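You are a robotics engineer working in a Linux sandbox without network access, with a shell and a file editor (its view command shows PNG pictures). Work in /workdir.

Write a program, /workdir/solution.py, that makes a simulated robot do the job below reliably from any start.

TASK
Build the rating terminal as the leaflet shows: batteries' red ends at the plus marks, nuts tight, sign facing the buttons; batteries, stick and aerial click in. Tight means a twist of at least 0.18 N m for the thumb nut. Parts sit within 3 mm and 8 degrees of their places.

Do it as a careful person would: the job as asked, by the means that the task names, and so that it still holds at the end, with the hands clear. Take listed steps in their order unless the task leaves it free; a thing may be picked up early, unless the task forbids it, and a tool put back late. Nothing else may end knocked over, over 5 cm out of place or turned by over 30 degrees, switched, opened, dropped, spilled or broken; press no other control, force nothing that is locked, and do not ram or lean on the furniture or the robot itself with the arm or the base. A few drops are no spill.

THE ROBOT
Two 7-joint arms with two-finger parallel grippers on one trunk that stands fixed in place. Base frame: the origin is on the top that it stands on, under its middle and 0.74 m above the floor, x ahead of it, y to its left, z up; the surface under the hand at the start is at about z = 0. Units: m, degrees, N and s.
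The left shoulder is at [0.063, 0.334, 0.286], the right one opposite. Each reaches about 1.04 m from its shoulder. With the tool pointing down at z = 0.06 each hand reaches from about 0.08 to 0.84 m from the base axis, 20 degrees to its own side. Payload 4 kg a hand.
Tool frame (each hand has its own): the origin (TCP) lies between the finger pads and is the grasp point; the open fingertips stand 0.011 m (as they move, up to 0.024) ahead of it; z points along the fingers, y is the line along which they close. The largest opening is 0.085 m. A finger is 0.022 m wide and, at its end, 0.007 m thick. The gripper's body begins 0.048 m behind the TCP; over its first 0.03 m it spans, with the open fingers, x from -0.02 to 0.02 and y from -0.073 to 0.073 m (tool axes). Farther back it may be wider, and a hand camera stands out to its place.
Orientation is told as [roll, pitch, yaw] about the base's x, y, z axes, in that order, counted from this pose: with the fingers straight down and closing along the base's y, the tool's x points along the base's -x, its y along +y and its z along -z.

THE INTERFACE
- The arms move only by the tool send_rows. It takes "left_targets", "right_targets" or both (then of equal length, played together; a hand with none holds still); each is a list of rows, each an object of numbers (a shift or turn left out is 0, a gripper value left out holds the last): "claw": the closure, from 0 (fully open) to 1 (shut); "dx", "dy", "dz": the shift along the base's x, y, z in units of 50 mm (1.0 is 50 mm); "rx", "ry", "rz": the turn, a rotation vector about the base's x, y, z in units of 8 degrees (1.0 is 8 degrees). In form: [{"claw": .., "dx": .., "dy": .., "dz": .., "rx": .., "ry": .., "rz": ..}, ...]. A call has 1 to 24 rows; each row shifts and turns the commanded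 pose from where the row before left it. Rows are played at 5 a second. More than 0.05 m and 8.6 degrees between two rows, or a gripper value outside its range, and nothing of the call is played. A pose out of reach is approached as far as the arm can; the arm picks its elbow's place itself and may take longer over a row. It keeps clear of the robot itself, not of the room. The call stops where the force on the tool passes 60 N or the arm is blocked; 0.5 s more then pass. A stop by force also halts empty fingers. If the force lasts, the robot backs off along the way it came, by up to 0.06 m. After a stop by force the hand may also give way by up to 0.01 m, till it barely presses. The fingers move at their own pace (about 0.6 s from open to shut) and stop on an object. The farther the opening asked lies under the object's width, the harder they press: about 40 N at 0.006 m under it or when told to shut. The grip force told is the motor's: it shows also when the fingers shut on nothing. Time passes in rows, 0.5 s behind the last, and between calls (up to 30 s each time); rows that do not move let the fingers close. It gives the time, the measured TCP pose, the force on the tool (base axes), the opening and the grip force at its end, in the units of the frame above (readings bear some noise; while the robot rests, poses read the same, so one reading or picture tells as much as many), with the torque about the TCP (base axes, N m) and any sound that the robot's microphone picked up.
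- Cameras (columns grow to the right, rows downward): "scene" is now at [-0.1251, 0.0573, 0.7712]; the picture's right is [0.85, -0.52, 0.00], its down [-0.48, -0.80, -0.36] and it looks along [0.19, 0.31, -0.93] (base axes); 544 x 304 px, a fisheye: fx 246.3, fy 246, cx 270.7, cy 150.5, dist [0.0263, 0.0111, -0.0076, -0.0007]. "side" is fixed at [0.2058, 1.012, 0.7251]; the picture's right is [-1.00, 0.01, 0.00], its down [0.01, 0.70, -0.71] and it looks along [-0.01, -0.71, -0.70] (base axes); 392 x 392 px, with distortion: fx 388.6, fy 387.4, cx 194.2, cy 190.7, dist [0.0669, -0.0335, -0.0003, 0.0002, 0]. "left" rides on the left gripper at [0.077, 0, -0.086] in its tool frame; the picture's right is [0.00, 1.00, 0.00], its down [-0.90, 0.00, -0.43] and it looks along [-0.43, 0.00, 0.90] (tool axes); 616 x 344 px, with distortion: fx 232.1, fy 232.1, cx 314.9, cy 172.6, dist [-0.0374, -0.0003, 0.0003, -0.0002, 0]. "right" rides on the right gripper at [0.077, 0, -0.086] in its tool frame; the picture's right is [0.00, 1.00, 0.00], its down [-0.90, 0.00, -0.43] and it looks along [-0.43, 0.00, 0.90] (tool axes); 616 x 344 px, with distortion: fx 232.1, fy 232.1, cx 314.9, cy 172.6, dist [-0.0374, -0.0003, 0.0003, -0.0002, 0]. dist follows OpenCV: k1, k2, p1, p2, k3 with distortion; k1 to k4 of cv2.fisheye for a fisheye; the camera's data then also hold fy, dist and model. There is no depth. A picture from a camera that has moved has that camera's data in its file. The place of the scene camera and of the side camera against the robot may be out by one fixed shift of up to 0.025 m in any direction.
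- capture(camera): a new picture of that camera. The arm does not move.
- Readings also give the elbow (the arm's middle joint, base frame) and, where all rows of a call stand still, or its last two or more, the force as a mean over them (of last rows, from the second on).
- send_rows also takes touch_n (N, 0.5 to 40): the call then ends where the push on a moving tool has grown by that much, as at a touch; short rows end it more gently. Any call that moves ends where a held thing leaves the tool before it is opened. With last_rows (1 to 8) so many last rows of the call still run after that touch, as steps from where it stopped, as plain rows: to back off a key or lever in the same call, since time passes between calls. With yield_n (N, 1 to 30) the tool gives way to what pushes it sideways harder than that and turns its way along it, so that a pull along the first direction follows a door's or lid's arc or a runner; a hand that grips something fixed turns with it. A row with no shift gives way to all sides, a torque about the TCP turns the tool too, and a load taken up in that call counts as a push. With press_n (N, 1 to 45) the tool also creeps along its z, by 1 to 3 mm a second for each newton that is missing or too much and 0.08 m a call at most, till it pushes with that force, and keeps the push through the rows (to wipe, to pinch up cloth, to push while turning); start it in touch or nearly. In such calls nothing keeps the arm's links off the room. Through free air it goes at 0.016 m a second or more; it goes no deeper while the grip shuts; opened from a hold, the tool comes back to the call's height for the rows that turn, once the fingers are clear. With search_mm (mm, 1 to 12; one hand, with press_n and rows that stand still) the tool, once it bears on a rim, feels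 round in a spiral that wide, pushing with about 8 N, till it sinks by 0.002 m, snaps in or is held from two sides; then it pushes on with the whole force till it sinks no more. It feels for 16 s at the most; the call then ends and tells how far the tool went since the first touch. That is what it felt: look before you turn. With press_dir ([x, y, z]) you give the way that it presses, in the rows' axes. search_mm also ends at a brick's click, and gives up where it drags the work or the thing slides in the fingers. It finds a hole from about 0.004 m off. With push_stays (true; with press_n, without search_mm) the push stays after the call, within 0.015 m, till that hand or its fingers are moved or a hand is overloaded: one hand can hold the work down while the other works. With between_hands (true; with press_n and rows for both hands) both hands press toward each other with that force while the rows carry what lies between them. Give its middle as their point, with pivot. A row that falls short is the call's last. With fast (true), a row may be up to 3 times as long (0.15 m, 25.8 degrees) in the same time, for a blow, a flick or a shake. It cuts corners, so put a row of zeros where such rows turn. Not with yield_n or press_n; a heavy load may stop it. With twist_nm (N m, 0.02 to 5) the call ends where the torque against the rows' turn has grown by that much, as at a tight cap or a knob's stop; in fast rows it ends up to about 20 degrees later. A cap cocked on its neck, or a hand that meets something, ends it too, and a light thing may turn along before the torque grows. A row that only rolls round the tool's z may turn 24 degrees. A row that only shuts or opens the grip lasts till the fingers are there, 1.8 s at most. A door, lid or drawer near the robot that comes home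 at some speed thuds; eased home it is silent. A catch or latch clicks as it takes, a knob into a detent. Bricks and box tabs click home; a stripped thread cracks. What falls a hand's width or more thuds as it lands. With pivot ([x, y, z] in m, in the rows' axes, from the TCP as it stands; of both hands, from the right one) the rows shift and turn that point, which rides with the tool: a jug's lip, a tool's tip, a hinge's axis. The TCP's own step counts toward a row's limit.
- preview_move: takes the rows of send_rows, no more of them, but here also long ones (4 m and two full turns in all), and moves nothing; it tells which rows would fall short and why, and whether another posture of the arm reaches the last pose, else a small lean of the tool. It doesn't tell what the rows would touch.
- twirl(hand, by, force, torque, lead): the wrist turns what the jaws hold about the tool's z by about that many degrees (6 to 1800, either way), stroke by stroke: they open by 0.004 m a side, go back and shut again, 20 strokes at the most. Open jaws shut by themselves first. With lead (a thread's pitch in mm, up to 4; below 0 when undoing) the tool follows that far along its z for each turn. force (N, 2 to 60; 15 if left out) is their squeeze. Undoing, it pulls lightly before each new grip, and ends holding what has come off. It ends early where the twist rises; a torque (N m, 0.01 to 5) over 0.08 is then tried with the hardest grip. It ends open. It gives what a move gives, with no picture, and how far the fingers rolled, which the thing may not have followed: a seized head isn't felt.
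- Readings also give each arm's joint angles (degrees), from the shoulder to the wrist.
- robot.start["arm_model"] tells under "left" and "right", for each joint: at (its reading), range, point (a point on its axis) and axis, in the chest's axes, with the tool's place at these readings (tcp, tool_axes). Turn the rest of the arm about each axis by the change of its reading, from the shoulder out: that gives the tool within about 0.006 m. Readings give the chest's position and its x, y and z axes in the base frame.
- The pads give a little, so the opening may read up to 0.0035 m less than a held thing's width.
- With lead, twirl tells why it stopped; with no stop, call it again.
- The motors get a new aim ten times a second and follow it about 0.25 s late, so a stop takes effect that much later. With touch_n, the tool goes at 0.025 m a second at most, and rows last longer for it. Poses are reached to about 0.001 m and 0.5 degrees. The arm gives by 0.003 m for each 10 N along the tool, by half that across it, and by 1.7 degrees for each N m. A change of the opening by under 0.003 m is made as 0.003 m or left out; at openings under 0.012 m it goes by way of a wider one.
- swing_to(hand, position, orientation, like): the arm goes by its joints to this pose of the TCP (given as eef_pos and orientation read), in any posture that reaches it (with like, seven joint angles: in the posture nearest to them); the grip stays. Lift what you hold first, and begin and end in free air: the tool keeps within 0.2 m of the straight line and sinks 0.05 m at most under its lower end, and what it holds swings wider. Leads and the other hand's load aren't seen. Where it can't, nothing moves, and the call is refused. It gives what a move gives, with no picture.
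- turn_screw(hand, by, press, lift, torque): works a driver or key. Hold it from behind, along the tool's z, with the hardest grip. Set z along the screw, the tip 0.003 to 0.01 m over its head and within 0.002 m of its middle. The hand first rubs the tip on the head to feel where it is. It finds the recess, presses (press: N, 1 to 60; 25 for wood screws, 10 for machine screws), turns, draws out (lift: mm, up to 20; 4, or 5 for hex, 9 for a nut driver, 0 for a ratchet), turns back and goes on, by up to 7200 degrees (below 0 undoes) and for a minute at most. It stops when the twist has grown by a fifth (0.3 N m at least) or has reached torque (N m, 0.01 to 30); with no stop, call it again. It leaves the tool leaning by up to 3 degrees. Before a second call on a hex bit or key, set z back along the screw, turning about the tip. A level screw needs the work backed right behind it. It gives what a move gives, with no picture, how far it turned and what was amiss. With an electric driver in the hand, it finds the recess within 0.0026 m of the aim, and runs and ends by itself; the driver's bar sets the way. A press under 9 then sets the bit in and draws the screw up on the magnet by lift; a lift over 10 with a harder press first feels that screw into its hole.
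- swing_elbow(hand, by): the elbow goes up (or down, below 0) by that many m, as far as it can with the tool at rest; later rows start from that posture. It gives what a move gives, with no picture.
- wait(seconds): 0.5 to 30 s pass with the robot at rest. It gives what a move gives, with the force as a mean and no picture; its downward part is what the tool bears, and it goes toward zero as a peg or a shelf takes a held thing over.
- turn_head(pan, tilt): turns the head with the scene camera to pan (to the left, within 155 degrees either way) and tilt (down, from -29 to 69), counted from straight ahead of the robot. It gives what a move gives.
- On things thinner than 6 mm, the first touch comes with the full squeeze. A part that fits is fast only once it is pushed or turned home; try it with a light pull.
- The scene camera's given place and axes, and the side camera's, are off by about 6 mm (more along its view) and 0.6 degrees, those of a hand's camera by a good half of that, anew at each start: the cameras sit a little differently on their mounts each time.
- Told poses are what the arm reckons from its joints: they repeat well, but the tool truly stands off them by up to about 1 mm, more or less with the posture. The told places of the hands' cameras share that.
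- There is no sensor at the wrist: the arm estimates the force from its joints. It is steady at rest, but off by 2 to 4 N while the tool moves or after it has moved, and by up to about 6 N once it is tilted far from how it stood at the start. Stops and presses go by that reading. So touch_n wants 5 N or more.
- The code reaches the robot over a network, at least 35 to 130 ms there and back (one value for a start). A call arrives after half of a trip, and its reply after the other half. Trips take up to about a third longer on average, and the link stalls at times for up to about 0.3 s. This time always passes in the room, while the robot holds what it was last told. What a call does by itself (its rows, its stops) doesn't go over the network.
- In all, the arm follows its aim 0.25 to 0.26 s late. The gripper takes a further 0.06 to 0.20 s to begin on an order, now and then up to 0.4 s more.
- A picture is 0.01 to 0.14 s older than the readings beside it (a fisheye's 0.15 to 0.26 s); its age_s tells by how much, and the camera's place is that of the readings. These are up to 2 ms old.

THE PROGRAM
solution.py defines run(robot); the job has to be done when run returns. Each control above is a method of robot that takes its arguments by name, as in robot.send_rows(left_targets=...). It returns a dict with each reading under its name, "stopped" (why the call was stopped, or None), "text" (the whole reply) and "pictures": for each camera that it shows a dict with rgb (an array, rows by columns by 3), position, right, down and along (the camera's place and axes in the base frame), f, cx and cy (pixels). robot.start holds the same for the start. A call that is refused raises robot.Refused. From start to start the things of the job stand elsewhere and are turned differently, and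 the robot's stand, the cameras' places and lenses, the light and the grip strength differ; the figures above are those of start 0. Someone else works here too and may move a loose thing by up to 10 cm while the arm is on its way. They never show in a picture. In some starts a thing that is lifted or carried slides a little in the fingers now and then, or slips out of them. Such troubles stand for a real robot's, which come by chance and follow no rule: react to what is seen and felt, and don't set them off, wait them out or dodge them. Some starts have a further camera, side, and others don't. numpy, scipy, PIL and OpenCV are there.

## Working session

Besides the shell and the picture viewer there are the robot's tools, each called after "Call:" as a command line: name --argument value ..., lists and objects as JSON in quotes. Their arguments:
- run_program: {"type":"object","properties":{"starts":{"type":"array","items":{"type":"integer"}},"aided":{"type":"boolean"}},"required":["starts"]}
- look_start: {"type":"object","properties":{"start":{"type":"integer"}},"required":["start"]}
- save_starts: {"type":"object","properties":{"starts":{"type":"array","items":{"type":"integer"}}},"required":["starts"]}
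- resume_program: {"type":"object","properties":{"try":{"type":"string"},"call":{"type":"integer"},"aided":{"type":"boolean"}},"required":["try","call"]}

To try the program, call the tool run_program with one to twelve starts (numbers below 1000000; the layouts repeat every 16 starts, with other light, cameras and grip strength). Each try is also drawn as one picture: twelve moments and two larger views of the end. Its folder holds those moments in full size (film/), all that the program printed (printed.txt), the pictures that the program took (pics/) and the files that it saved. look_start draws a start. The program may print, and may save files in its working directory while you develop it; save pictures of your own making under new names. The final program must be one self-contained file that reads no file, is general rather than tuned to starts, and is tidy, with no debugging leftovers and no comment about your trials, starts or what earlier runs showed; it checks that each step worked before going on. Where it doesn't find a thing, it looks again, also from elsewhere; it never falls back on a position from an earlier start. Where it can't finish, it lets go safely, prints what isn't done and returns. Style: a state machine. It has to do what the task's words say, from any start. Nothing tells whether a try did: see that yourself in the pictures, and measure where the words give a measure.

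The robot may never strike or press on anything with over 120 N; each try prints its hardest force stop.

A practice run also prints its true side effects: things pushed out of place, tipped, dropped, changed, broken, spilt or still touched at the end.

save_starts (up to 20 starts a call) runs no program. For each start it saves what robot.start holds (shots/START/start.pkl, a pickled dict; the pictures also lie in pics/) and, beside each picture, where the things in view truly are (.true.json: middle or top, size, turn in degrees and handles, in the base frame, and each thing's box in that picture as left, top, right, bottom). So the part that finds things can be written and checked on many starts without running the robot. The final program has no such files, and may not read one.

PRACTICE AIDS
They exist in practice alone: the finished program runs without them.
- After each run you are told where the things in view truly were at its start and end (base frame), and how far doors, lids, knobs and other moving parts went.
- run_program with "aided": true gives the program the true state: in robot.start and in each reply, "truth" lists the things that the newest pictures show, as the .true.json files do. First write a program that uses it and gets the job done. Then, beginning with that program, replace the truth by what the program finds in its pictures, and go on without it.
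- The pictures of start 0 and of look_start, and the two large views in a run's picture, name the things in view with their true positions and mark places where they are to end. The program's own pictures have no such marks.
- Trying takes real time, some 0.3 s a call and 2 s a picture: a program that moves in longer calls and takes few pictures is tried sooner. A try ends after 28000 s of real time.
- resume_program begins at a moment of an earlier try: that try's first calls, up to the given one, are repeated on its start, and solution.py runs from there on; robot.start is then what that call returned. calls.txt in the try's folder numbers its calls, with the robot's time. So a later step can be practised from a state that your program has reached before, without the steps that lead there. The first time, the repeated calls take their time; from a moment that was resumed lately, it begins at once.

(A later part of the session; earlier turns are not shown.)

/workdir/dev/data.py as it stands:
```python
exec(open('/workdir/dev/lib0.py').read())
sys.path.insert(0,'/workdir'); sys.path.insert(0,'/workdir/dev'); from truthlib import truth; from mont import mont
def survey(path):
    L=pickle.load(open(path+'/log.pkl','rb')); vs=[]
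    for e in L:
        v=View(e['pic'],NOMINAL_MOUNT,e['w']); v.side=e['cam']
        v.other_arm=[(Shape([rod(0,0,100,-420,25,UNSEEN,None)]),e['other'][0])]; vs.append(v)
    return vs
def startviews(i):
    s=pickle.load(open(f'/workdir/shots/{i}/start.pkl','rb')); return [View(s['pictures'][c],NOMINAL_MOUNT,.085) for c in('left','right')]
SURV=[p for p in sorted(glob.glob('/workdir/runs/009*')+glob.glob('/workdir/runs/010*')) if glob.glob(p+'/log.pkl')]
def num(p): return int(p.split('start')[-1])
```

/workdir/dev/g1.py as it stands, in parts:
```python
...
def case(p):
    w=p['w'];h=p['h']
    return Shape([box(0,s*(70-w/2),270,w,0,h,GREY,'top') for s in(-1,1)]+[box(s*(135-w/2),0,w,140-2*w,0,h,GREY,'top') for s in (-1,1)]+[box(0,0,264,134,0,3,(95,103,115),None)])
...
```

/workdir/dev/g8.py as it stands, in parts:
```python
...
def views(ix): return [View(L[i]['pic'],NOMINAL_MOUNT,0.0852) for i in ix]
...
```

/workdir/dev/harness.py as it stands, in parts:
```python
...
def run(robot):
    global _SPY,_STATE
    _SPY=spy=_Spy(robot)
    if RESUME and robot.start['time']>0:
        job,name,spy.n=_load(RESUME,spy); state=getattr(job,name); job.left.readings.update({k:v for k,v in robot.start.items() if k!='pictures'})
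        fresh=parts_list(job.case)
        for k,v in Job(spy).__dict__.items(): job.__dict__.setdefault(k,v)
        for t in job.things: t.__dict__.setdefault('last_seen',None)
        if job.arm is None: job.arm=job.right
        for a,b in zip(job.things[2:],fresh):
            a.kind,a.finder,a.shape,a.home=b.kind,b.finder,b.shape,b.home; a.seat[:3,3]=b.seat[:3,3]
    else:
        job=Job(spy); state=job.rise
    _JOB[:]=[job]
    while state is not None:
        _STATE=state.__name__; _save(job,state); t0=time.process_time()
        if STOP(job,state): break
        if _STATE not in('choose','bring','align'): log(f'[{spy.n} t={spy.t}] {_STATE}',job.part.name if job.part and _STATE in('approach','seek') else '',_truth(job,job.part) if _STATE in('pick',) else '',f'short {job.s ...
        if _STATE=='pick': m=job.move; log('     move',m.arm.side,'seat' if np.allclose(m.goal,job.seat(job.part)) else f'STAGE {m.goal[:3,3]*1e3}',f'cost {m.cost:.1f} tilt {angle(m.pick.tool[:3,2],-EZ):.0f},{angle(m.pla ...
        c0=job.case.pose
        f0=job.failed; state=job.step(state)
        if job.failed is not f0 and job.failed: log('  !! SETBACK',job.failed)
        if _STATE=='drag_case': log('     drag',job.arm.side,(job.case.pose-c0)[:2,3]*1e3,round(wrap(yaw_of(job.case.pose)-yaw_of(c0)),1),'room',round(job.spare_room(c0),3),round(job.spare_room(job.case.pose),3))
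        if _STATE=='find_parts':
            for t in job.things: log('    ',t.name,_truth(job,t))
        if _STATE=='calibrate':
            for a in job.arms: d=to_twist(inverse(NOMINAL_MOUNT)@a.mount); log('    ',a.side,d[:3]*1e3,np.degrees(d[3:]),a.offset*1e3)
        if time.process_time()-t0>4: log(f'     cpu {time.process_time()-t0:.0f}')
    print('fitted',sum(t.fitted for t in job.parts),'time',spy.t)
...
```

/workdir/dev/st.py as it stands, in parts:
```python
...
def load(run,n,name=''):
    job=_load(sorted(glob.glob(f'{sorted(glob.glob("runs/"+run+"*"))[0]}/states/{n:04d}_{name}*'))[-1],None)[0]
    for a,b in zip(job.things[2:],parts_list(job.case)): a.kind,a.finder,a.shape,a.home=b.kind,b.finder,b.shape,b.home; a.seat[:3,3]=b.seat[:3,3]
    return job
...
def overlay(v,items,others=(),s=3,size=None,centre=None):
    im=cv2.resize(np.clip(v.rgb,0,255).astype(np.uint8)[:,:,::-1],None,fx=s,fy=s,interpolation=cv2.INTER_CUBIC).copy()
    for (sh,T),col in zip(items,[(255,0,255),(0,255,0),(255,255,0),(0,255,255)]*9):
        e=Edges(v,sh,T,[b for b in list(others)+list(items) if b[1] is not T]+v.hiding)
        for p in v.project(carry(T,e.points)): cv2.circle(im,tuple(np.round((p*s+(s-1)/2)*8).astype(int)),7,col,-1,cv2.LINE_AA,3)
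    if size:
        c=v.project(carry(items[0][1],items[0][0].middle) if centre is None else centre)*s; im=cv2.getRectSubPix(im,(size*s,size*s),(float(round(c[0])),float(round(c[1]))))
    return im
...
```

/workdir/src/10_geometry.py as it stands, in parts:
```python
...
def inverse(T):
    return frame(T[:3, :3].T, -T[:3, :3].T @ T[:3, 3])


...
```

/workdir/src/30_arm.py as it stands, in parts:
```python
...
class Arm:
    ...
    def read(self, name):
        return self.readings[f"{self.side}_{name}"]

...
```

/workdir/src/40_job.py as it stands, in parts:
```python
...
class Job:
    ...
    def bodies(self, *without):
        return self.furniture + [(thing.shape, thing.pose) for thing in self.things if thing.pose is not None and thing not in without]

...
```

Call:
run_program --starts '[93,94,80,81,82,83,85,86,87,91]'

```text
start 93: the program ran to its end; ended at 2068 s after 1194 calls; force stops 0; side effects: none; picture: runs/044_start93/film.png
truly, at the start (base frame, m): terminal case middle [0.281, 0.27, 0.022], turned -84.0 degrees; switch board middle [0.321, 0.583, 0.02], turned -98.0 degrees; face plate middle [0.195, 0.601, 0.024], turned -98.0 degrees; one-star button middle [0.233, -0.101, 0.02], turned -90.0 degrees; two-star button middle [0.064, 0.191, 0.015], turned -126.0 degrees; three-star button middle [0.122, -0.09, 0.015], turned -127.0 degrees; four-star button middle [0.234, -0.001, 0.02], turned -90.0 degrees; five-star button middle [0.043, 0.097, 0.015], turned -51.0 degrees; counter sign middle [0.398, -0.052, 0.05], turned -90.0 degrees; battery middle [0.471, 0.058, 0.007], turned 94.0 degrees; battery middle [0.158, -0.191, 0.007], turned -127.0 degrees; battery middle [0.152, 0.077, 0.007], turned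 -126.0 degrees; thumb nut middle [0.348, 0.086, 0.012], turned 179.0 degrees; thumb nut middle [0.341, -0.097, 0.019], turned -90.0 degrees; memory stick middle [0.389, 0.038, 0.025], turned -90.0 degrees; aerial middle [0.388, -0.142, 0.052], turned -90.0 degrees
truly, at the end (base frame, m): terminal case middle [0.28, 0.271, 0.022], turned -84.0 degrees; switch board middle [0.246, 0.267, 0.018], turned -84.0 degrees; face plate middle [0.28, 0.27, 0.04], turned -83.0 degrees; one-star button middle [0.237, 0.351, 0.032], turned 51.0 degrees; two-star button middle [0.242, 0.309, 0.032], turned -58.0 degrees; three-star button middle [0.246, 0.267, 0.032], turned -111.0 degrees; four-star button middle [0.251, 0.225, 0.032], turned -84.0 degrees; five-star button middle [0.256, 0.183, 0.032], turned -83.0 degrees; counter sign middle [0.324, 0.275, 0.073], turned -83.0 degrees; battery middle [0.308, 0.342, 0.019], turned -82.0 degrees; battery middle [0.324, 0.208, 0.019], turned -84.0 degrees; battery middle [0.316, 0.275, 0.02], turned -84.0 degrees; thumb nut middle [0.329, 0.163, 0.041], turned 79.0 degrees; thumb nut middle [0.303, 0.387, 0.041], turned -53.0 degrees; memory stick middle [0.318, 0.343, 0.06], turned -84.0 degrees; aerial middle [0.334, 0.209, 0.078], turned -124.0 degrees
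The terminal is built.
fitted 15 time 2068.1

start 94: the program ran to its end; ended at 1162 s after 649 calls; force stops 0; side effects: none; picture: runs/044_start94/film.png
truly, at the start (base frame, m): terminal case middle [0.252, 0.167, 0.022], turned -91.0 degrees; switch board middle [0.362, 0.482, 0.02], turned -85.0 degrees; face plate middle [0.235, 0.471, 0.024], turned -85.0 degrees; one-star button middle [0.21, -0.26, 0.016], turned 8.0 degrees; two-star button middle [0.039, 0.121, 0.015], turned 122.0 degrees; three-star button middle [0.178, -0.323, 0.015], turned -170.0 degrees; four-star button middle [0.215, -0.075, 0.02], turned -90.0 degrees; five-star button middle [0.07, -0.128, 0.015], turned 123.0 degrees; counter sign middle [0.38, -0.125, 0.05], turned -90.0 degrees; battery middle [0.455, -0.133, 0.007], turned -131.0 degrees; battery middle [0.467, -0.08, 0.007], turned 67.0 degrees; battery middle [0.128, -0.093, 0.007], turned 104.0 degrees; thumb nut middle [0.317, -0.065, 0.019], turned 11.0 degrees; thumb nut middle [0.291, -0.214, 0.019], turned 92.0 degrees; memory stick middle [0.37, -0.035, 0.025], turned -90.0 degrees; aerial middle [0.37, -0.215, 0.052], turned -90.0 degrees
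truly, at the end (base frame, m): terminal case middle [0.253, 0.167, 0.022], turned -91.0 degrees; switch board middle [0.219, 0.167, 0.018], turned -91.0 degrees; face plate middle [0.252, 0.168, 0.04], turned -91.0 degrees; one-star button middle [0.219, 0.251, 0.032], turned -110.0 degrees; two-star button middle [0.219, 0.21, 0.032], turned 106.0 degrees; three-star button middle [0.219, 0.167, 0.032], turned 57.0 degrees; four-star button middle [0.218, 0.126, 0.032], turned -76.0 degrees; five-star button middle [0.217, 0.084, 0.032], turned 153.0 degrees; counter sign middle [0.298, 0.167, 0.074], turned -91.0 degrees; battery middle [0.289, 0.167, 0.019], turned -92.0 degrees; battery middle [0.288, 0.1, 0.019], turned -92.0 degrees; battery middle [0.289, 0.234, 0.019], turned -92.0 degrees; thumb nut middle [0.29, 0.28, 0.041], turned 20.0 degrees; thumb nut middle [0.287, 0.054, 0.041], turned 102.0 degrees; memory stick middle [0.299, 0.234, 0.06], turned -90.0 degrees; aerial middle [0.297, 0.1, 0.078], turned -45.0 degrees
The terminal is built.
fitted 15 time 1161.9

start 80: the program ran to its end; ended at 1366 s after 809 calls; force stops 0; side effects: none; picture: runs/044_start80/film.png
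truly, at the start (base frame, m): terminal case middle [0.303, 0.271, 0.022], turned -71.0 degrees; switch board middle [0.373, 0.579, 0.02], turned -92.0 degrees; face plate middle [0.183, 0.601, 0.024], turned -153.0 degrees; one-star button middle [0.114, -0.076, 0.015], turned -27.0 degrees; two-star button middle [0.145, 0.188, 0.015], turned 175.0 degrees; three-star button middle [0.215, -0.125, 0.02], turned -90.0 degrees; four-star button middle [0.087, 0.032, 0.015], turned 72.0 degrees; five-star button middle [0.215, -0.025, 0.02], turned -90.0 degrees; counter sign middle [0.38, -0.025, 0.05], turned -90.0 degrees; battery middle [0.138, 0.246, 0.007], turned -24.0 degrees; battery middle [0.397, 0.06, 0.019], turned 98.0 degrees; battery middle [0.194, -0.188, 0.007], turned -90.0 degrees; thumb nut middle [0.281, 0.02, 0.019], turned -9.0 degrees; thumb nut middle [0.296, -0.053, 0.019], turned -127.0 degrees; memory stick middle [0.37, 0.065, 0.025], turned -90.0 degrees; aerial middle [0.37, -0.115, 0.052], turned -90.0 degrees
truly, at the end (base frame, m): terminal case middle [0.299, 0.276, 0.022], turned -68.0 degrees; switch board middle [0.267, 0.263, 0.018], turned -68.0 degrees; face plate middle [0.3, 0.275, 0.04], turned -68.0 degrees; one-star button middle [0.236, 0.341, 0.032], turned 55.0 degrees; two-star button middle [0.252, 0.302, 0.032], turned -178.0 degrees; three-star button middle [0.267, 0.263, 0.032], turned -49.0 degrees; four-star button middle [0.282, 0.224, 0.032], turned 123.0 degrees; five-star button middle [0.298, 0.185, 0.032], turned -80.0 degrees; counter sign middle [0.341, 0.291, 0.073], turned -68.0 degrees; battery middle [0.307, 0.351, 0.019], turned -68.0 degrees; battery middle [0.357, 0.227, 0.019], turned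 -69.0 degrees; battery middle [0.332, 0.289, 0.019], turned -69.0 degrees; thumb nut middle [0.374, 0.184, 0.041], turned 14.0 degrees; thumb nut middle [0.291, 0.394, 0.041], turned -120.0 degrees; memory stick middle [0.318, 0.354, 0.06], turned -68.0 degrees; aerial middle [0.367, 0.23, 0.078], turned -54.0 degrees
The terminal is built.
fitted 15 time 1365.5

start 81: the program ran to its end; ended at 1394 s after 826 calls; force stops 0; side effects: none; picture: runs/044_start81/film.png
truly, at the start (base frame, m): terminal case middle [0.245, 0.266, 0.022], turned -88.0 degrees; switch board middle [0.308, 0.558, 0.02], turned -116.0 degrees; face plate middle [0.203, 0.642, 0.024], turned -112.0 degrees; one-star button middle [0.083, -0.002, 0.015], turned 107.0 degrees; two-star button middle [0.226, 0.083, 0.02], turned -93.0 degrees; three-star button middle [0.101, -0.161, 0.015], turned -85.0 degrees; four-star button middle [0.224, 0.033, 0.02], turned -93.0 degrees; five-star button middle [0.222, -0.017, 0.02], turned -93.0 degrees; counter sign middle [0.386, -0.024, 0.05], turned -93.0 degrees; battery middle [0.122, 0.116, 0.007], turned -52.0 degrees; battery middle [0.455, -0.046, 0.007], turned 30.0 degrees; battery middle [0.345, 0.069, 0.019], turned -97.0 degrees; thumb nut middle [0.296, 0.056, 0.019], turned -142.0 degrees; thumb nut middle [0.232, -0.11, 0.019], turned -101.0 degrees; memory stick middle [0.381, 0.066, 0.025], turned -93.0 degrees; aerial middle [0.372, -0.114, 0.052], turned -93.0 degrees
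truly, at the end (base frame, m): terminal case middle [0.25, 0.264, 0.022], turned -94.0 degrees; switch board middle [0.216, 0.266, 0.018], turned -94.0 degrees; face plate middle [0.25, 0.263, 0.04], turned -94.0 degrees; one-star button middle [0.222, 0.349, 0.032], turned 58.0 degrees; two-star button middle [0.218, 0.307, 0.032], turned -96.0 degrees; three-star button middle [0.215, 0.266, 0.032], turned 136.0 degrees; four-star button middle [0.213, 0.224, 0.032], turned -81.0 degrees; five-star button middle [0.21, 0.182, 0.032], turned -81.0 degrees; counter sign middle [0.297, 0.259, 0.074], turned -94.0 degrees; battery middle [0.281, 0.194, 0.02], turned -96.0 degrees; battery middle [0.285, 0.261, 0.019], turned -93.0 degrees; battery middle [0.29, 0.328, 0.019], turned -95.0 degrees; thumb nut middle [0.294, 0.374, 0.041], turned 78.0 degrees; thumb nut middle [0.277, 0.148, 0.041], turned -131.0 degrees; memory stick middle [0.301, 0.327, 0.06], turned -95.0 degrees; aerial middle [0.29, 0.193, 0.078], turned -53.0 degrees
The terminal is built.
fitted 15 time 1394.3

start 82: the program ran to its end; ended at 1243 s after 654 calls; force stops 0; side effects: none; picture: runs/044_start82/film.png
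truly, at the start (base frame, m): terminal case middle [0.253, 0.193, 0.022], turned 11.0 degrees; switch board middle [0.356, 0.427, 0.02], turned -75.0 degrees; face plate middle [0.227, 0.464, 0.023], turned 107.0 degrees; one-star button middle [0.169, -0.078, 0.015], turned 69.0 degrees; two-star button middle [0.236, -0.061, 0.02], turned -90.0 degrees; three-star button middle [0.196, -0.251, 0.015], turned 166.0 degrees; four-star button middle [0.236, -0.111, 0.02], turned -90.0 degrees; five-star button middle [0.236, -0.161, 0.02], turned -90.0 degrees; counter sign middle [0.401, -0.16, 0.05], turned -90.0 degrees; battery middle [0.128, -0.029, 0.007], turned 24.0 degrees; battery middle [0.117, -0.225, 0.007], turned 34.0 degrees; battery middle [0.353, -0.317, 0.007], turned -18.0 degrees; thumb nut middle [0.344, -0.116, 0.019], turned -90.0 degrees; thumb nut middle [0.305, -0.231, 0.019], turned 25.0 degrees; memory stick middle [0.391, -0.071, 0.025], turned -90.0 degrees; aerial middle [0.391, -0.251, 0.052], turned -90.0 degrees
truly, at the end (base frame, m): terminal case middle [0.253, 0.177, 0.022], turned 21.0 degrees; switch board middle [0.265, 0.146, 0.018], turned -159.0 degrees; face plate middle [0.252, 0.177, 0.04], turned 22.0 degrees; one-star button middle [0.186, 0.115, 0.032], turned 76.0 degrees; two-star button middle [0.226, 0.131, 0.032], turned -83.0 degrees; three-star button middle [0.265, 0.146, 0.032], turned 160.0 degrees; four-star button middle [0.304, 0.161, 0.032], turned -40.0 degrees; five-star button middle [0.343, 0.176, 0.032], turned -40.0 degrees; counter sign middle [0.235, 0.221, 0.074], turned 21.0 degrees; battery middle [0.177, 0.187, 0.02], turned 23.0 degrees; battery middle [0.302, 0.235, 0.019], turned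 21.0 degrees; battery middle [0.24, 0.211, 0.019], turned 22.0 degrees; thumb nut middle [0.134, 0.17, 0.041], turned -179.0 degrees; thumb nut middle [0.345, 0.252, 0.041], turned -38.0 degrees; memory stick middle [0.173, 0.195, 0.06], turned 21.0 degrees; aerial middle [0.298, 0.245, 0.078], turned -38.0 degrees
The terminal is built.
fitted 15 time 1242.9

start 83: the program ran to its end; ended at 1179 s after 667 calls; force stops 0; side effects: none; picture: runs/044_start83/film.png
truly, at the start (base frame, m): terminal case middle [0.242, 0.405, 0.022], turned -100.0 degrees; switch board middle [0.396, 0.703, 0.02], turned -89.0 degrees; face plate middle [0.209, 0.749, 0.025], turned -172.0 degrees; one-star button middle [0.215, 0.025, 0.02], turned -90.0 degrees; two-star button middle [0.107, 0.253, 0.015], turned 16.0 degrees; three-star button middle [0.088, -0.053, 0.015], turned -139.0 degrees; four-star button middle [0.215, 0.125, 0.02], turned -90.0 degrees; five-star button middle [0.025, 0.151, 0.015], turned 33.0 degrees; counter sign middle [0.38, 0.075, 0.05], turned -90.0 degrees; battery middle [0.412, 0.267, 0.007], turned -108.0 degrees; battery middle [0.368, 0.337, 0.007], turned -83.0 degrees; battery middle [0.452, 0.032, 0.007], turned -25.0 degrees; thumb nut middle [0.323, 0.12, 0.019], turned -90.0 degrees; thumb nut middle [0.326, -0.021, 0.019], turned -106.0 degrees; memory stick middle [0.37, 0.165, 0.025], turned -90.0 degrees; aerial middle [0.37, -0.015, 0.052], turned -90.0 degrees
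truly, at the end (base frame, m): terminal case middle [0.242, 0.405, 0.022], turned -100.0 degrees; switch board middle [0.209, 0.41, 0.018], turned -100.0 degrees; face plate middle [0.243, 0.406, 0.04], turned -100.0 degrees; one-star button middle [0.224, 0.493, 0.032], turned 63.0 degrees; two-star button middle [0.216, 0.452, 0.032], turned 126.0 degrees; three-star button middle [0.209, 0.411, 0.032], turned -14.0 degrees; four-star button middle [0.202, 0.369, 0.032], turned -56.0 degrees; five-star button middle [0.195, 0.328, 0.032], turned 53.0 degrees; counter sign middle [0.288, 0.398, 0.074], turned -100.0 degrees; battery middle [0.277, 0.399, 0.019], turned -100.0 degrees; battery middle [0.289, 0.465, 0.019], turned -99.0 degrees; battery middle [0.266, 0.333, 0.019], turned -99.0 degrees; thumb nut middle [0.258, 0.287, 0.041], turned -81.0 degrees; thumb nut middle [0.297, 0.51, 0.041], turned -163.0 degrees; memory stick middle [0.3, 0.464, 0.06], turned -100.0 degrees; aerial middle [0.276, 0.332, 0.078], turned -40.0 degrees
The terminal is built.
fitted 15 time 1178.8

start 85: the program ran to its end; ended at 1302 s after 702 calls; force stops 0; side effects: none; picture: runs/044_start85/film.png
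truly, at the start (base frame, m): terminal case middle [0.32, 0.218, 0.022], turned 73.0 degrees; switch board middle [0.348, 0.581, 0.02], turned -76.0 degrees; face plate middle [0.225, 0.551, 0.024], turned -76.0 degrees; one-star button middle [0.215, -0.125, 0.02], turned -90.0 degrees; two-star button middle [0.121, 0.106, 0.015], turned 30.0 degrees; three-star button middle [0.287, -0.288, 0.015], turned -73.0 degrees; four-star button middle [0.173, -0.033, 0.015], turned 96.0 degrees; five-star button middle [0.126, -0.088, 0.015], turned 70.0 degrees; counter sign middle [0.38, -0.075, 0.05], turned -90.0 degrees; battery middle [0.123, -0.212, 0.007], turned 158.0 degrees; battery middle [0.302, 0.021, 0.019], turned 41.0 degrees; battery middle [0.455, -0.143, 0.007], turned 129.0 degrees; thumb nut middle [0.346, -0.056, 0.019], turned 29.0 degrees; thumb nut middle [0.291, -0.222, 0.007], turned -170.0 degrees; memory stick middle [0.37, 0.015, 0.025], turned -90.0 degrees; aerial middle [0.37, -0.165, 0.052], turned -90.0 degrees
truly, at the end (base frame, m): terminal case middle [0.32, 0.219, 0.022], turned 73.0 degrees; switch board middle [0.352, 0.209, 0.018], turned -107.0 degrees; face plate middle [0.32, 0.219, 0.04], turned 73.0 degrees; one-star button middle [0.328, 0.129, 0.032], turned -47.0 degrees; two-star button middle [0.34, 0.169, 0.032], turned -2.0 degrees; three-star button middle [0.352, 0.209, 0.032], turned 89.0 degrees; four-star button middle [0.364, 0.25, 0.032], turned 39.0 degrees; five-star button middle [0.377, 0.29, 0.032], turned 173.0 degrees; counter sign middle [0.275, 0.233, 0.074], turned 73.0 degrees; battery middle [0.305, 0.294, 0.019], turned 73.0 degrees; battery middle [0.266, 0.166, 0.019], turned 72.0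 degrees; battery middle [0.286, 0.23, 0.019], turned 72.0 degrees; thumb nut middle [0.252, 0.122, 0.041], turned -73.0 degrees; thumb nut middle [0.319, 0.338, 0.041], turned 149.0 degrees; memory stick middle [0.257, 0.169, 0.06], turned 73.0 degrees; aerial middle [0.296, 0.296, 0.078], turned -48.0 degrees
The terminal is built.
fitted 15 time 1301.7

start 86: the program ran to its end; ended at 1474 s after 834 calls; force stops 1, the hardest at 60 N; side effects: none; picture: runs/044_start86/film.png
truly, at the start (base frame, m): terminal case middle [0.302, 0.067, 0.022], turned 101.0 degrees; switch board middle [0.449, 0.421, 0.02], turned -79.0 degrees; face plate middle [0.267, 0.409, 0.024], turned 180.0 degrees; one-star button middle [0.215, -0.275, 0.02], turned -90.0 degrees; two-star button middle [0.137, 0.014, 0.015], turned -168.0 degrees; three-star button middle [0.046, -0.171, 0.015], turned 70.0 degrees; four-star button middle [0.176, -0.173, 0.015], turned -146.0 degrees; five-star button middle [0.107, -0.162, 0.015], turned -179.0 degrees; counter sign middle [0.38, -0.225, 0.05], turned -90.0 degrees; battery middle [0.3, -0.217, 0.019], turned 179.0 degrees; battery middle [0.316, -0.394, 0.007], turned 1.0 degrees; battery middle [0.444, -0.234, 0.007], turned -124.0 degrees; thumb nut middle [0.271, -0.12, 0.019], turned -106.0 degrees; thumb nut middle [0.315, -0.279, 0.019], turned 136.0 degrees; memory stick middle [0.37, -0.135, 0.025], turned -90.0 degrees; aerial middle [0.37, -0.315, 0.052], turned -90.0 degrees
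truly, at the end (base frame, m): terminal case middle [0.322, 0.037, 0.022], turned 100.0 degrees; switch board middle [0.449, 0.421, 0.02], turned -79.0 degrees; face plate middle [0.267, 0.409, 0.024], turned 180.0 degrees; one-star button middle [0.218, -0.293, 0.02], turned -89.0 degrees; two-star button middle [0.137, 0.014, 0.015], turned -168.0 degrees; three-star button middle [0.046, -0.171, 0.015], turned 70.0 degrees; four-star button middle [0.176, -0.173, 0.015], turned -146.0 degrees; five-star button middle [0.107, -0.162, 0.015], turned -179.0 degrees; counter sign middle [0.382, -0.241, 0.05], turned -89.0 degrees; battery middle [0.298, -0.036, 0.019], turned 101.0 degrees; battery middle [0.252, 0.129, 0.015], turned 98.0 degrees; battery middle [0.286, 0.03, 0.019], turned 101.0 degrees; thumb nut middle [0.272, -0.137, 0.019], turned -105.0 degrees; thumb nut middle [0.318, -0.295, 0.019], turned 136.0 degrees; memory stick middle [0.371, -0.151, 0.025], turned -89.0 degrees; aerial middle [0.373, -0.332, 0.052], turned -89.0 degrees
Not done: battery, switch board, red button, orange button, yellow button, teal button, green button, face plate, thumb nut, thumb nut, memory stick, aerial, sign (the fingers met something on the way to the battery).
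fitted 2 time 1474.1

start 87: the program ran to its end; ended at 2107 s after 1312 calls; force stops 0; side effects: none; picture: runs/044_start87/film.png
truly, at the start (base frame, m): terminal case middle [0.275, 0.289, 0.022], turned 0.0 degrees; switch board middle [0.325, 0.546, 0.02], turned -112.0 degrees; face plate middle [0.208, 0.594, 0.024], turned -112.0 degrees; one-star button middle [0.102, -0.066, 0.015], turned -143.0 degrees; two-star button middle [0.267, 0.084, 0.015], turned 73.0 degrees; three-star button middle [0.091, -0.162, 0.015], turned -67.0 degrees; four-star button middle [0.054, 0.119, 0.015], turned 106.0 degrees; five-star button middle [0.221, -0.054, 0.02], turned -91.0 degrees; counter sign middle [0.386, -0.055, 0.05], turned -91.0 degrees; battery middle [0.236, -0.201, 0.007], turned -6.0 degrees; battery middle [0.455, -0.134, 0.007], turned 93.0 degrees; battery middle [0.481, -0.064, 0.007], turned 105.0 degrees; thumb nut middle [0.33, -0.01, 0.019], turned -91.0 degrees; thumb nut middle [0.356, -0.092, 0.019], turned -15.0 degrees; memory stick middle [0.377, 0.035, 0.025], turned -91.0 degrees; aerial middle [0.376, -0.145, 0.052], turned -91.0 degrees
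truly, at the end (base frame, m): terminal case middle [0.313, 0.248, 0.022], turned -24.0 degrees; switch board middle [0.299, 0.217, 0.018], turned 156.0 degrees; face plate middle [0.314, 0.248, 0.04], turned -24.0 degrees; one-star button middle [0.222, 0.251, 0.032], turned -6.0 degrees; two-star button middle [0.261, 0.235, 0.032], turned -5.0 degrees; three-star button middle [0.3, 0.218, 0.032], turned -47.0 degrees; four-star button middle [0.338, 0.201, 0.032], turned -8.0 degrees; five-star button middle [0.376, 0.184, 0.032], turned -69.0 degrees; counter sign middle [0.333, 0.29, 0.074], turned -24.0 degrees; battery middle [0.267, 0.308, 0.019], turned -23.0 degrees; battery middle [0.389, 0.254, 0.019], turned -24.0 degrees; battery middle [0.328, 0.281, 0.019], turned -22.0 degrees; thumb nut middle [0.431, 0.236, 0.041], turned -98.0 degrees; thumb nut middle [0.224, 0.327, 0.041], turned 70.0 degrees; memory stick middle [0.27, 0.318, 0.06], turned -24.0 degrees; aerial middle [0.394, 0.263, 0.078], turned 21.0 degrees
The terminal is built.
fitted 15 time 2107.1

start 91: the program ran to its end; ended at 1161 s after 661 calls; force stops 0; side effects: none; picture: runs/044_start91/film.png
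truly, at the start (base frame, m): terminal case middle [0.269, 0.263, 0.022], turned -96.0 degrees; switch board middle [0.313, 0.62, 0.02], turned -77.0 degrees; face plate middle [0.117, 0.61, 0.024], turned -44.0 degrees; one-star button middle [0.215, -0.075, 0.02], turned -90.0 degrees; two-star button middle [0.09, 0.135, 0.015], turned -52.0 degrees; three-star button middle [0.146, -0.118, 0.015], turned 88.0 degrees; four-star button middle [0.215, 0.025, 0.02], turned -90.0 degrees; five-star button middle [0.074, 0.045, 0.015], turned 83.0 degrees; counter sign middle [0.38, -0.025, 0.05], turned -90.0 degrees; battery middle [0.42, -0.142, 0.013], turned 153.0 degrees; battery middle [0.437, -0.091, 0.007], turned -45.0 degrees; battery middle [0.308, -0.18, 0.007], turned 76.0 degrees; thumb nut middle [0.323, 0.02, 0.019], turned -90.0 degrees; thumb nut middle [0.301, -0.103, 0.019], turned 51.0 degrees; memory stick middle [0.37, 0.065, 0.025], turned -90.0 degrees; aerial middle [0.37, -0.115, 0.052], turned -90.0 degrees
truly, at the end (base frame, m): terminal case middle [0.268, 0.263, 0.022], turned -96.0 degrees; switch board middle [0.235, 0.267, 0.018], turned -96.0 degrees; face plate middle [0.268, 0.264, 0.04], turned -97.0 degrees; one-star button middle [0.245, 0.351, 0.032], turned 39.0 degrees; two-star button middle [0.24, 0.309, 0.032], turned -74.0 degrees; three-star button middle [0.235, 0.267, 0.032], turned -143.0 degrees; four-star button middle [0.23, 0.226, 0.032], turned -81.0 degrees; five-star button middle [0.225, 0.184, 0.032], turned 92.0 degrees; counter sign middle [0.314, 0.259, 0.074], turned -97.0 degrees; battery middle [0.304, 0.259, 0.019], turned -95.0 degrees; battery middle [0.296, 0.192, 0.019], turned -95.0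 degrees; battery middle [0.311, 0.325, 0.019], turned -96.0 degrees; thumb nut middle [0.291, 0.146, 0.041], turned -111.0 degrees; thumb nut middle [0.317, 0.371, 0.041], turned 37.0 degrees; memory stick middle [0.322, 0.325, 0.06], turned -97.0 degrees; aerial middle [0.306, 0.192, 0.078], turned -51.0 degrees
The terminal is built.
fitted 15 time 1160.7
```

```bash
cd /workdir; grep -c leant runs/044_*/*.txt | grep -v ":0"; for d in runs/044_*; do echo $d; grep "SETBACK" $d/log.txt | sed 's/  !! SETBACK//' | uniq -c | cut -c1-110 | head -14; done; awk '/approach battery/{p=1} p' runs/044_start86/log.txt | grep -v "swing\|preview" | cut -c1-175 | head -110
```

```text
runs/044_start80
      1  stopped in row 5 (right hand): the held thing left the tool; the commanded pose is now the measured o
      1  the face plate did not go in
      1  the face plate is not in its place
runs/044_start81
      1  stopped in row 8 (right hand): the held thing left the tool; the commanded pose is now the measured o
      1  no grasp takes the battery further
      1  stopped in row 8 (right hand): the held thing left the tool; the commanded pose is now the measured o
      1  the battery is not in the hand
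runs/044_start82
runs/044_start83
runs/044_start85
      1  the thumb nut is not in the hand
runs/044_start86
      1  stopped in row 1 (right hand): the held thing left the tool; the commanded pose is now the measured o
      1  no grasp takes the battery further
      1  the battery is no longer where it was
      1  no grasp takes the battery further
      7  the fingers met something on the way to the battery
      1  the battery hangs lower than it seemed
      1  the battery did not go in
      1  the battery is not in the hand
      1  the fingers met something on the way to the battery
      2  the battery is not in the hand
      4  the fingers met something on the way to the battery
runs/044_start87
      1  stopped in row 10 (right hand): the held thing left the tool; the commanded pose is now the measured 
      1  stopped in row 15 (left hand): the held thing left the tool; the commanded pose is now the measured o
      2  the right arm has no way there
      1  the left arm has no way there
      1  no grasp takes the teal button further
runs/044_start91
runs/044_start93
      1  the right arm has no way there
      1  stopped in row 5 (left hand): the held thing left the tool; the commanded pose is now the measured on
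      3  the right arm has no way there
      1  stopped in row 21 (right hand): the held thing left the tool; the commanded pose is now the measured 
      2  no grasp takes the aerial further
      1  the sign did not go in
      1  the sign hangs lower than it seemed
      1  the sign did not go in
runs/044_start94
[86 t=127.5] approach battery  
[95 t=168.6] pick  [ 301.52 -215.89   19.04] tip90 
     move right seat cost 0.9 tilt 0,0 open 26,26 [   0.4    27.55 -135.13    0.  ]
   #101 175.7 r 1 {} z 39.0 F [1.1, 0.2, -1.1] w 0.0139 30.6
     fit#102 held q=0.61 d [-0.3 -0.1 -0. ] [ 0.  -0.7 -0.4]
     fit#102 held q=0.56 d [-0.6 -0.1  0.3] [ 0.1 -2.1 -0.5]
     fit#105 held q=0.84 d [-0.2  0.1 -0.2] [0.  1.3 0.1]
     fit#108 held q=0.60 d [ 0.2 -0.4  0.6] [ 0.  -1.1  1. ]
     fit#108 held q=0.72 d [-0.3  0.3  0. ] [-0.  -1.2 -0.8]
     fit#108 guide q=0.88 d [-0.3  0.4  0. ] [ 0.1 -0.  -0.2]
   #110 186.8 r 4 {'touch_n': 9} z 55.3 F [-0.8, 0.4, -0.9] w 0.0139 30.7
     fit#111 guide q=0.86 d [ 0.1 -0.4 -0.1] [-0.  -0.1 -0. ]
   #113 188.8 r 2 {'touch_n': 9} z 49.7 F [0.4, 1.3, -0.8] w 0.0139 31.2
[113 t=188.8] insert   short 10.5
   #114 190.7 r 10 {'touch_n': 6} z 44.2 F [1.9, 1.6, -0.8] w 0.0139 30.6 stopped in row 6 (right hand): TOUCH
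   #115 191.9 r 3 {'press_n': 7} z 43.3 F [1.3, -3.1, 7.3] w 0.0139 30.5
   #116 193.5 r 5 {'press_n': 25} z 38.3 F [-3.2, -4.4, 24.1] w 0.0139 30.7 heard: snap
[118 t=195.1] release   short -0.9
[120 t=197.3] approach battery  
[130 t=206.6] pick  [ 444.28 -233.61    7.4 ] tip89 
     move right seat cost 0.5 tilt 1,0 open 26,26 [ 0.45 33.56 38.51  0.  ]
   #136 213.6 r 1 {} z 27.4 F [0.6, 1.2, -0.1] w 0.0139 30.7
     fit#137 held q=0.72 d [ 0.8 -0.1  0. ] [ 0.   0.5 -0.3]
     fit#140 held q=0.76 d [0.1 0.1 0.4] [-0.  -1.9  0.2]
     fit#146 held q=0.64 d [-0.   0.   0.1] [-0.   0.7  1.4]
     fit#146 held q=0.69 d [-0.1 -0.   0. ] [0.  1.5 1.7]
     fit#146 guide q=0.91 d [ 0.   0.3 -0. ] [-0.2 -0.1 -0. ]
   #148 230.8 r 4 {'touch_n': 9} z 55.8 F [2.2, 1.1, -0.7] w 0.0139 30.5
     fit#149 guide q=0.86 d [-0. -0.  0.] [-0.3 -0.1 -0. ]
   #151 232.9 r 2 {'touch_n': 9} z 49.8 F [-0.5, 2.2, -0.3] w 0.0139 30.5
[151 t=232.9] insert   short 9.8
   #152 234.7 r 10 {'touch_n': 6} z 44.9 F [0.9, -0.5, 1.0] w 0.0139 31.0 stopped in row 6 (right hand): TOUCH
   #153 235.9 r 3 {'press_n': 7} z 44.5 F [0.4, -2.1, 6.8] w 0.0139 30.9
   #154 237.5 r 5 {'press_n': 25} z 38.3 F [-3.7, -2.8, 24.1] w 0.0139 30.7 heard: snap
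[156 t=239.1] release   short -1.7
[158 t=241.3] approach battery  
[165 t=247.7] pick  [ 317.57 -392.78    7.49] tip89 
     move right seat cost 1.0 tilt 14,15 open 26,26 [ 0.57 62.28 24.38  8.16]
   #171 254.2 r 1 {} z 30.3 F [0.7, 0.7, -0.4] w 0.0139 31.0
     fit#172 held q=0.71 d [0.3 0.2 0. ] [-0.1  0.6  0.3]
     fit#175 held q=0.78 d [-0.2 -0.2  0. ] [ 0.  -0.5 -0.6]
     fit#178 held q=0.81 d [0.  0.4 0.2] [-0.1  0.8  0.8]
     fit#178 guide q=0.89 d [ 0.2 -0.   0. ] [-0.2 -0.1  0. ]
   #179 262.4 r 1 {} z 73.9 F [0.3, 1.0, 1.1] w 0.0 24.7 stopped in row 1 (right hand): the held thing left the tool; the commanded pose is now the measured one
  !! SETBACK stopped in row 1 (right hand): the held thing left the tool; the commanded pose is now the measured one
[179 t=262.4] recover   
   #180 264.0 r wait {'seconds': 1} z 73.8 F [0.5, 1.3, 1.1] w 0.0 25.1
[182 t=266.4] seek battery  
[188 t=272.6] approach battery  
  !! SETBACK no grasp takes the battery further
     cpu 22
[203 t=295.3] recover   
[204 t=318.4] examine   
  !! SETBACK the battery is no longer where it was
     cpu 7
[210 t=323.6] recover   
[211 t=331.7] seek battery  
     cpu 7
[217 t=338.9] approach battery  
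  !! SETBACK no grasp takes the battery further
     cpu 10
[232 t=365.4] recover   
[233 t=375.6] examine   
     cpu 13
[239 t=381.6] draw_out   
   #244 406.4 l 1 {} z 104.2 F [0.0, -0.5, 0.5] w 0.0 21.4
   #245 411.2 l 21 {'touch_n': 6} z 46.8 F [-2.8, -1.4, 0.7] w 0.0 21.1 stopped in row 21 (left hand): TOUCH
   #246 415.4 l 18 {'press_n': 7} z 43.7 F [0.2, 10.0, 6.0] w 0.0 21.3
[248 t=417.2] seek battery  
     cpu 9
[293 t=470.0] approach battery  
     cpu 6
[310 t=499.2] pick  [294.89  95.18  14.34] tip90 
     move right seat cost 2.9 tilt 15,15 open 26,26 [ 0.43 21.39 64.17 27.  ]
   #315 510.4 r 7 {'touch_n': 9} z 44.8 F [1.5, 2.7, 1.1] w 0.0265 0.1 stopped in row 7 (right hand): TOUCH
  !! SETBACK the fingers met something on the way to the battery
[315 t=510.4] recover   
[316 t=511.8] approach battery  
     cpu 5
[330 t=526.9] pick  [296.95  95.35  15.74] tip93 
     move right seat cost 3.5 tilt 14,15 open 26,26 [   0.43   21.65 -116.2    26.66]
   #335 536.7 r 7 {'touch_n': 9} z 46.3 F [1.0, 0.7, 2.0] w 0.0265 0.2 stopped in row 7 (right hand): TOUCH
  !! SETBACK the fingers met something on the way to the battery
[335 t=536.7] recover   
[336 t=538.1] approach battery  
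     cpu 5
[353 t=562.0] pick  [296.53  95.54  16.56] tip93 
     move left seat cost 3.4 tilt 8,0 open 26,26 [  0.29  13.9  146.58   0.  ]
   #359 577.6 l 7 {'touch_n': 9} z 44.7 F [0.2, 0.0, 1.4] w 0.0258 0.0 stopped in row 7 (left hand): TOUCH
  !! SETBACK the fingers met something on the way to the battery
[359 t=577.6] recover   
[360 t=579.0] approach battery  
     cpu 6
[387 t=612.1] pick  [294.96  96.16  14.34] tip91 
     move right seat cost 4.5 tilt 16,15 open 20,26 [   0.57   62.27 -155.59    8.17]
   #394 627.1 r 7 {'touch_n': 9} z 42.7 F [-0.4, 1.8, 1.0] w 0.0197 0.1 stopped in row 7 (right hand): TOUCH
  !! SETBACK the fingers met something on the way to the battery
[394 t=627.1] recover   
[395 t=629.3] approach battery  
     cpu 7
[408 t=639.3] pick  [296.39  95.17  16.27] tip94 
     move right seat cost 4.4 tilt 13,15 open 26,26 [   0.43   21.39 -115.83   27.  ]
   #413 651.2 r 7 {'touch_n': 9} z 45.7 F [-0.2, 3.4, 0.8] w 0.0265 0.0 stopped in row 7 (right hand): TOUCH
  !! SETBACK the fingers met something on the way to the battery
[413 t=651.2] recover   
[414 t=652.6] approach battery  
[426 t=665.6] pick  [294.77  95.93  14.4 ] tip91 
     move right seat cost 6.3 tilt 16,15 open 20,26 [   0.57   62.49 -155.55    8.15]
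   #431 678.5 r 7 {'touch_n': 9} z 43.0 F [1.9, 0.9, 1.8] w 0.0197 0.2 stopped in row 7 (right hand): TOUCH
  !! SETBACK the fingers met something on the way to the battery
```

View /workdir/runs/044_start86/film.png

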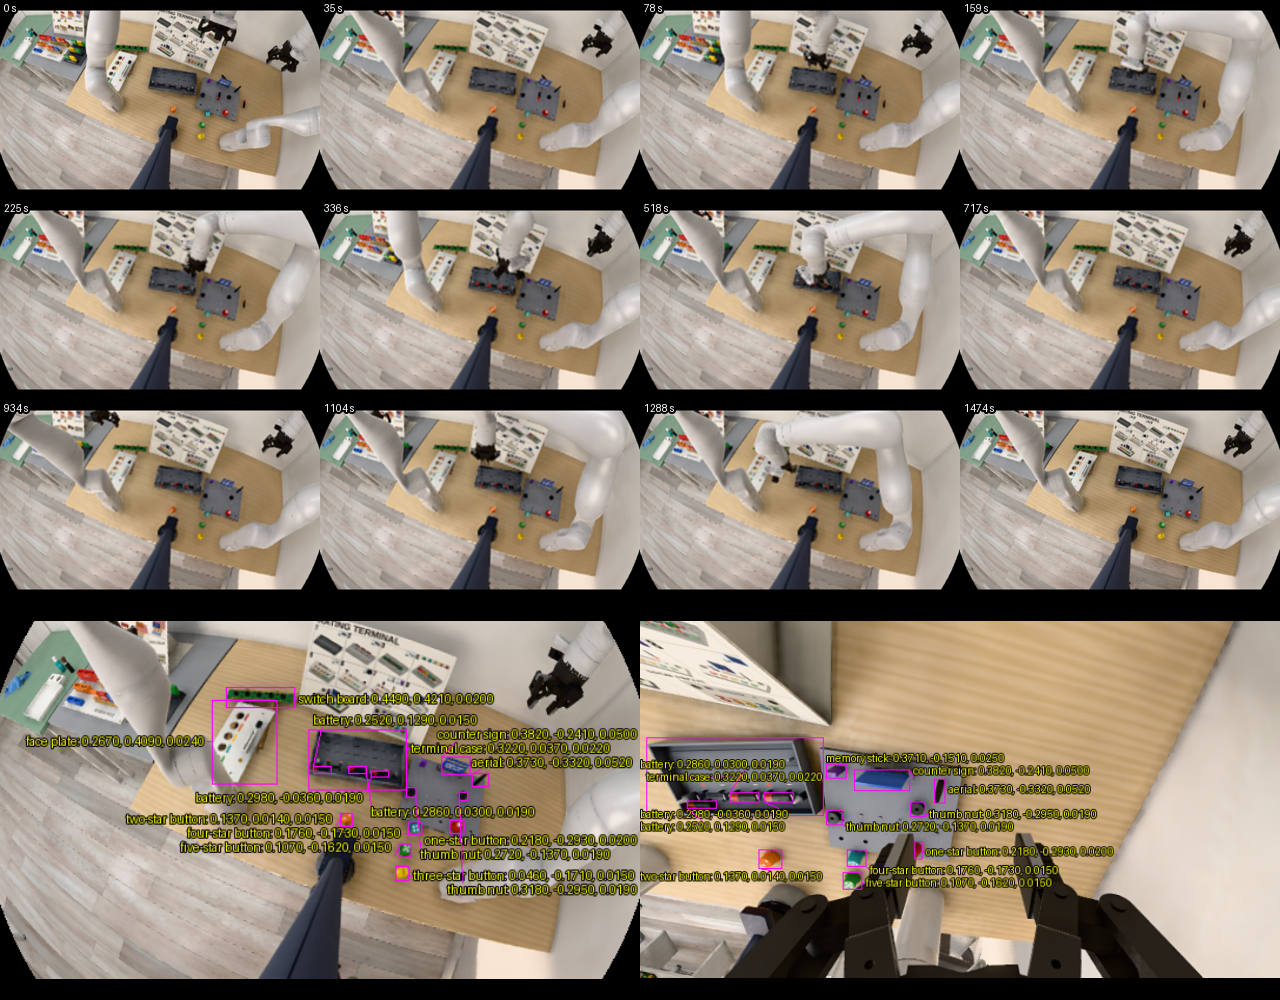

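```bash
cd /workdir; ls runs/044_start86/states | tr '\n' ' ' | cut -c1-900; echo; awk '/\[431 t/{p=1} p' runs/044_start86/log.txt | grep -v "swing\|preview\|cpu\|recover\|held q" | cut -c1-150 | head -60; cat > /tmp/a.py <<'E'
exec(open('/workdir/dev/st.py').read())
ims=[]
for n,name in ((203,'recover'),(232,'recover'),(239,'draw_out'),(310,'pick')):
    job=load('044_start86',n,name); t=job.part
    L=inverse(job.case.pose)@t.pose; print(n,L[:3,3]*1e3,L[:3,2])
    for v in job.views[-2:]:
        ims.append(overlay(v,[(t.shape,t.pose)],job.bodies(t),s=2,size=160))
cv2.imwrite('/tmp/o.png',np.vstack([np.hstack(ims[::2]),np.hstack(ims[1::2])]))
E
python /tmp/a.py
```

```text
0002_survey.pkl 0009_noway.pk 0042_calibrate.pkl 0086_choose.pkl 0086_find_parts.pkl 0095_pick.pkl 0107_align.pkl 0113_insert.pkl 0118_release.pkl 0120_choose.pkl 0130_pick.pkl 0145_align.pkl 0151_insert.pkl 0156_release.pkl 0158_choose.pkl 0165_pick.pkl 0177_align.pkl 0179_recover.pkl 0182_choose.pkl 0203_recover.pkl 0210_recover.pkl 0211_choose.pkl 0232_recover.pkl 0239_draw_out.pkl 0248_choose.pkl 0310_pick.pkl 0315_recover.pkl 0316_choose.pkl 0330_pick.pkl 0335_recover.pkl 0336_choose.pkl 0353_pick.pkl 0359_recover.pkl 0360_choose.pkl 0387_pick.pkl 0394_recover.pkl 0395_choose.pkl 0408_pick.pkl 0413_recover.pkl 0414_choose.pkl 0426_pick.pkl 0431_recover.pkl 0432_choose.pkl 0467_pick.pkl 0474_recover.pkl 0475_choose.pkl 0487_pick.pkl 0499_align.pkl 0502_recover.pkl 0511_align.pkl 0517_insert.pkl 0526_recover.pkl 0529_choose.pkl 0553_pick.pkl 0563_recover.pkl 0567_choose.pkl 0639_pick.

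[432 t=680.0] approach battery  
[467 t=728.4] pick  [296.25  95.51  16.46] tip95 
     move left seat cost 5.4 tilt 12,15 open 26,26 [  0.36  35.33 164.02  11.33]
   #474 747.0 l 7 {'touch_n': 9} z 46.1 F [-0.4, -1.2, 1.9] w 0.0265 0.3 stopped in row 7 (left hand): TOUCH
  !! SETBACK the fingers met something on the way to the battery
[475 t=749.2] approach battery  
[487 t=764.1] pick  [297.05  94.9   16.53] tip94 
     move right seat cost 7.1 tilt 15,15 open 26,26 [ 0.43 21.65 63.8  26.66]
   #493 776.5 r 1 {} z 42.4 F [2.0, 2.7, 3.4] w 0.0136 31.0
     fit#500 guide q=0.54 d [12.2  0.7  0.1] [ 0.1 -0.  -0.3]
   #502 789.1 r 4 {'touch_n': 9} z 72.0 F [-0.9, 0.4, -2.3] w 0.0133 30.5 stopped in row 3 (right hand): TOUCH
  !! SETBACK the battery hangs lower than it seemed
   #503 790.7 r wait {'seconds': 1} z 72.2 F [-1.1, 0.3, -2.4] w 0.0133 30.4
     fit#512 guide q=0.64 d [ 0.1 -0.7 -0. ] [ 0.  -0.  -0.1]
   #514 806.2 r 5 {'touch_n': 9} z 81.3 F [1.5, 1.2, 0.6] w 0.0133 30.9
     fit#515 guide q=0.61 d [-0.1  0.5 -0.1] [ 0.  -0.   0.1]
   #517 809.5 r 2 {'touch_n': 9} z 75.0 F [0.7, 0.3, -0.2] w 0.0129 31.1
[517 t=809.5] insert   short 10.4
   #518 810.9 r 10 {'touch_n': 6} z 74.5 F [0.5, -5.9, 3.8] w 0.0 21.4 stopped in row 4 (right hand): TOUCH
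   #519 812.1 r 3 {'press_n': 7} z 73.9 F [0.2, -7.6, 7.3] w 0.0 20.3
   #520 813.7 r 5 {'press_n': 25} z 72.8 F [-2.2, -14.7, 25.2] w 0.0 21.0
   #521 815.3 r 5 {'press_n': 36} z 72.7 F [-4.0, -18.3, 35.4] w 0.0 20.5
   #522 816.9 r 5 {'press_n': 45} z 72.5 F [-5.6, -21.6, 44.9] w 0.0 21.2
   #526 820.3 r 1 {} z 70.8 F [0.8, 0.0, -0.7] w 0.0 25.7 stopped in row 1 (right hand): the force on the tool passed its limit at 60 N (the readings 
  !! SETBACK the battery did not go in
   #527 821.9 r wait {'seconds': 1} z 72.3 F [1.6, 0.5, -0.7] w 0.0 24.9
[529 t=824.3] seek battery  
[535 t=830.4] approach battery  
[553 t=865.6] pick  [247.55 123.09  14.24] tip90 
     move left seat cost 14.0 tilt 15,15 open 61,55 [ 0.36 33.98 25.85 18.03]
   #562 885.7 l 1 {} z 46.7 F [-5.5, 23.8, 26.5] w 0.0017 25.6
  !! SETBACK the battery is not in the hand
   #565 888.2 r wait {'seconds': 1} z 330.3 F [0.9, 1.6, 0.5] w 0.0082 0.2
[567 t=891.3] seek battery  
[611 t=942.3] approach battery  
[639 t=1015.5] pick  [253.   110.69  13.31] tip90 
     move right seat cost 20.9 tilt 0,0 open 61,55 [  0.51  41.84 124.63   0.  ]
   #644 1050.8 r 7 {'touch_n': 9} z 49.2 F [-0.2, 0.6, 0.0] w 0.0609 0.1 stopped in row 7 (right hand): TOUCH
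  !! SETBACK the fingers met something on the way to the battery
[645 t=1052.2] approach battery  
[655 t=1072.9] pick  [254.37 109.42  14.4 ] tip90 
     move right seat cost 26.0 tilt 30,15 open 61,55 [  0.46  30.65 -88.33  27.41]
   #661 1095.2 r 1 {} z 46.0 F [1.8, 5.6, 9.6] w 0.0 24.9
  !! SETBACK the battery is not in the hand
   #665 1098.5 r wait {'seconds': 1} z 46.1 F [4.2, 4.7, 2.8] w 0.0 25.1
[667 t=1101.3] seek battery  
[674 t=1108.4] approach battery  
[684 t=1132.2] pick  [256.58 109.58  14.17] tip91 
     move right seat cost 16.7 tilt 30,0 open 61,55 [  0.51  42.35 -54.72   0.  ]
   #693 1155.8 r 1 {} z 45.7 F [-5.9, -2.5, 12.8] w 0.0 21.0
  !! SETBACK the battery is not in the hand
   #696 1158.3 r wait {'seconds': 1} z 45.8 F [-4.7, -0.6, 4.6] w 0.0 21.0
[698 t=1161.2] seek battery  
[709 t=1173.7] approach battery  
[735 t=1227.0] pick  [252.77 128.4   20.85] tip107 
     move right seat cost 23.6 tilt 15,15 open 20,26 [ 0.44 22.62 64.08 26.07]
   #740 1239.8 r 7 {'touch_n': 9} z 70.5 F [0.1, -0.8, -1.2] w 0.0201 0.2 stopped in row 4 (right hand): TOUCH
  !! SETBACK the fingers met something on the way to the battery
[741 t=1241.2] approach battery  
[780 t=1335.6] pick  [253.01 129.83  13.86] tip87 
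203 [-24.63  51.93  20.89] [-0.94 -0.19 -0.29]
232 [96.99 48.06 20.71] [-0.77 -0.57  0.29]
239 [99.87 47.71 16.89] [-0.89 -0.47  0.  ]
310 [28.41  3.13 14.34] [-0.63 -0.78 -0.01]
```

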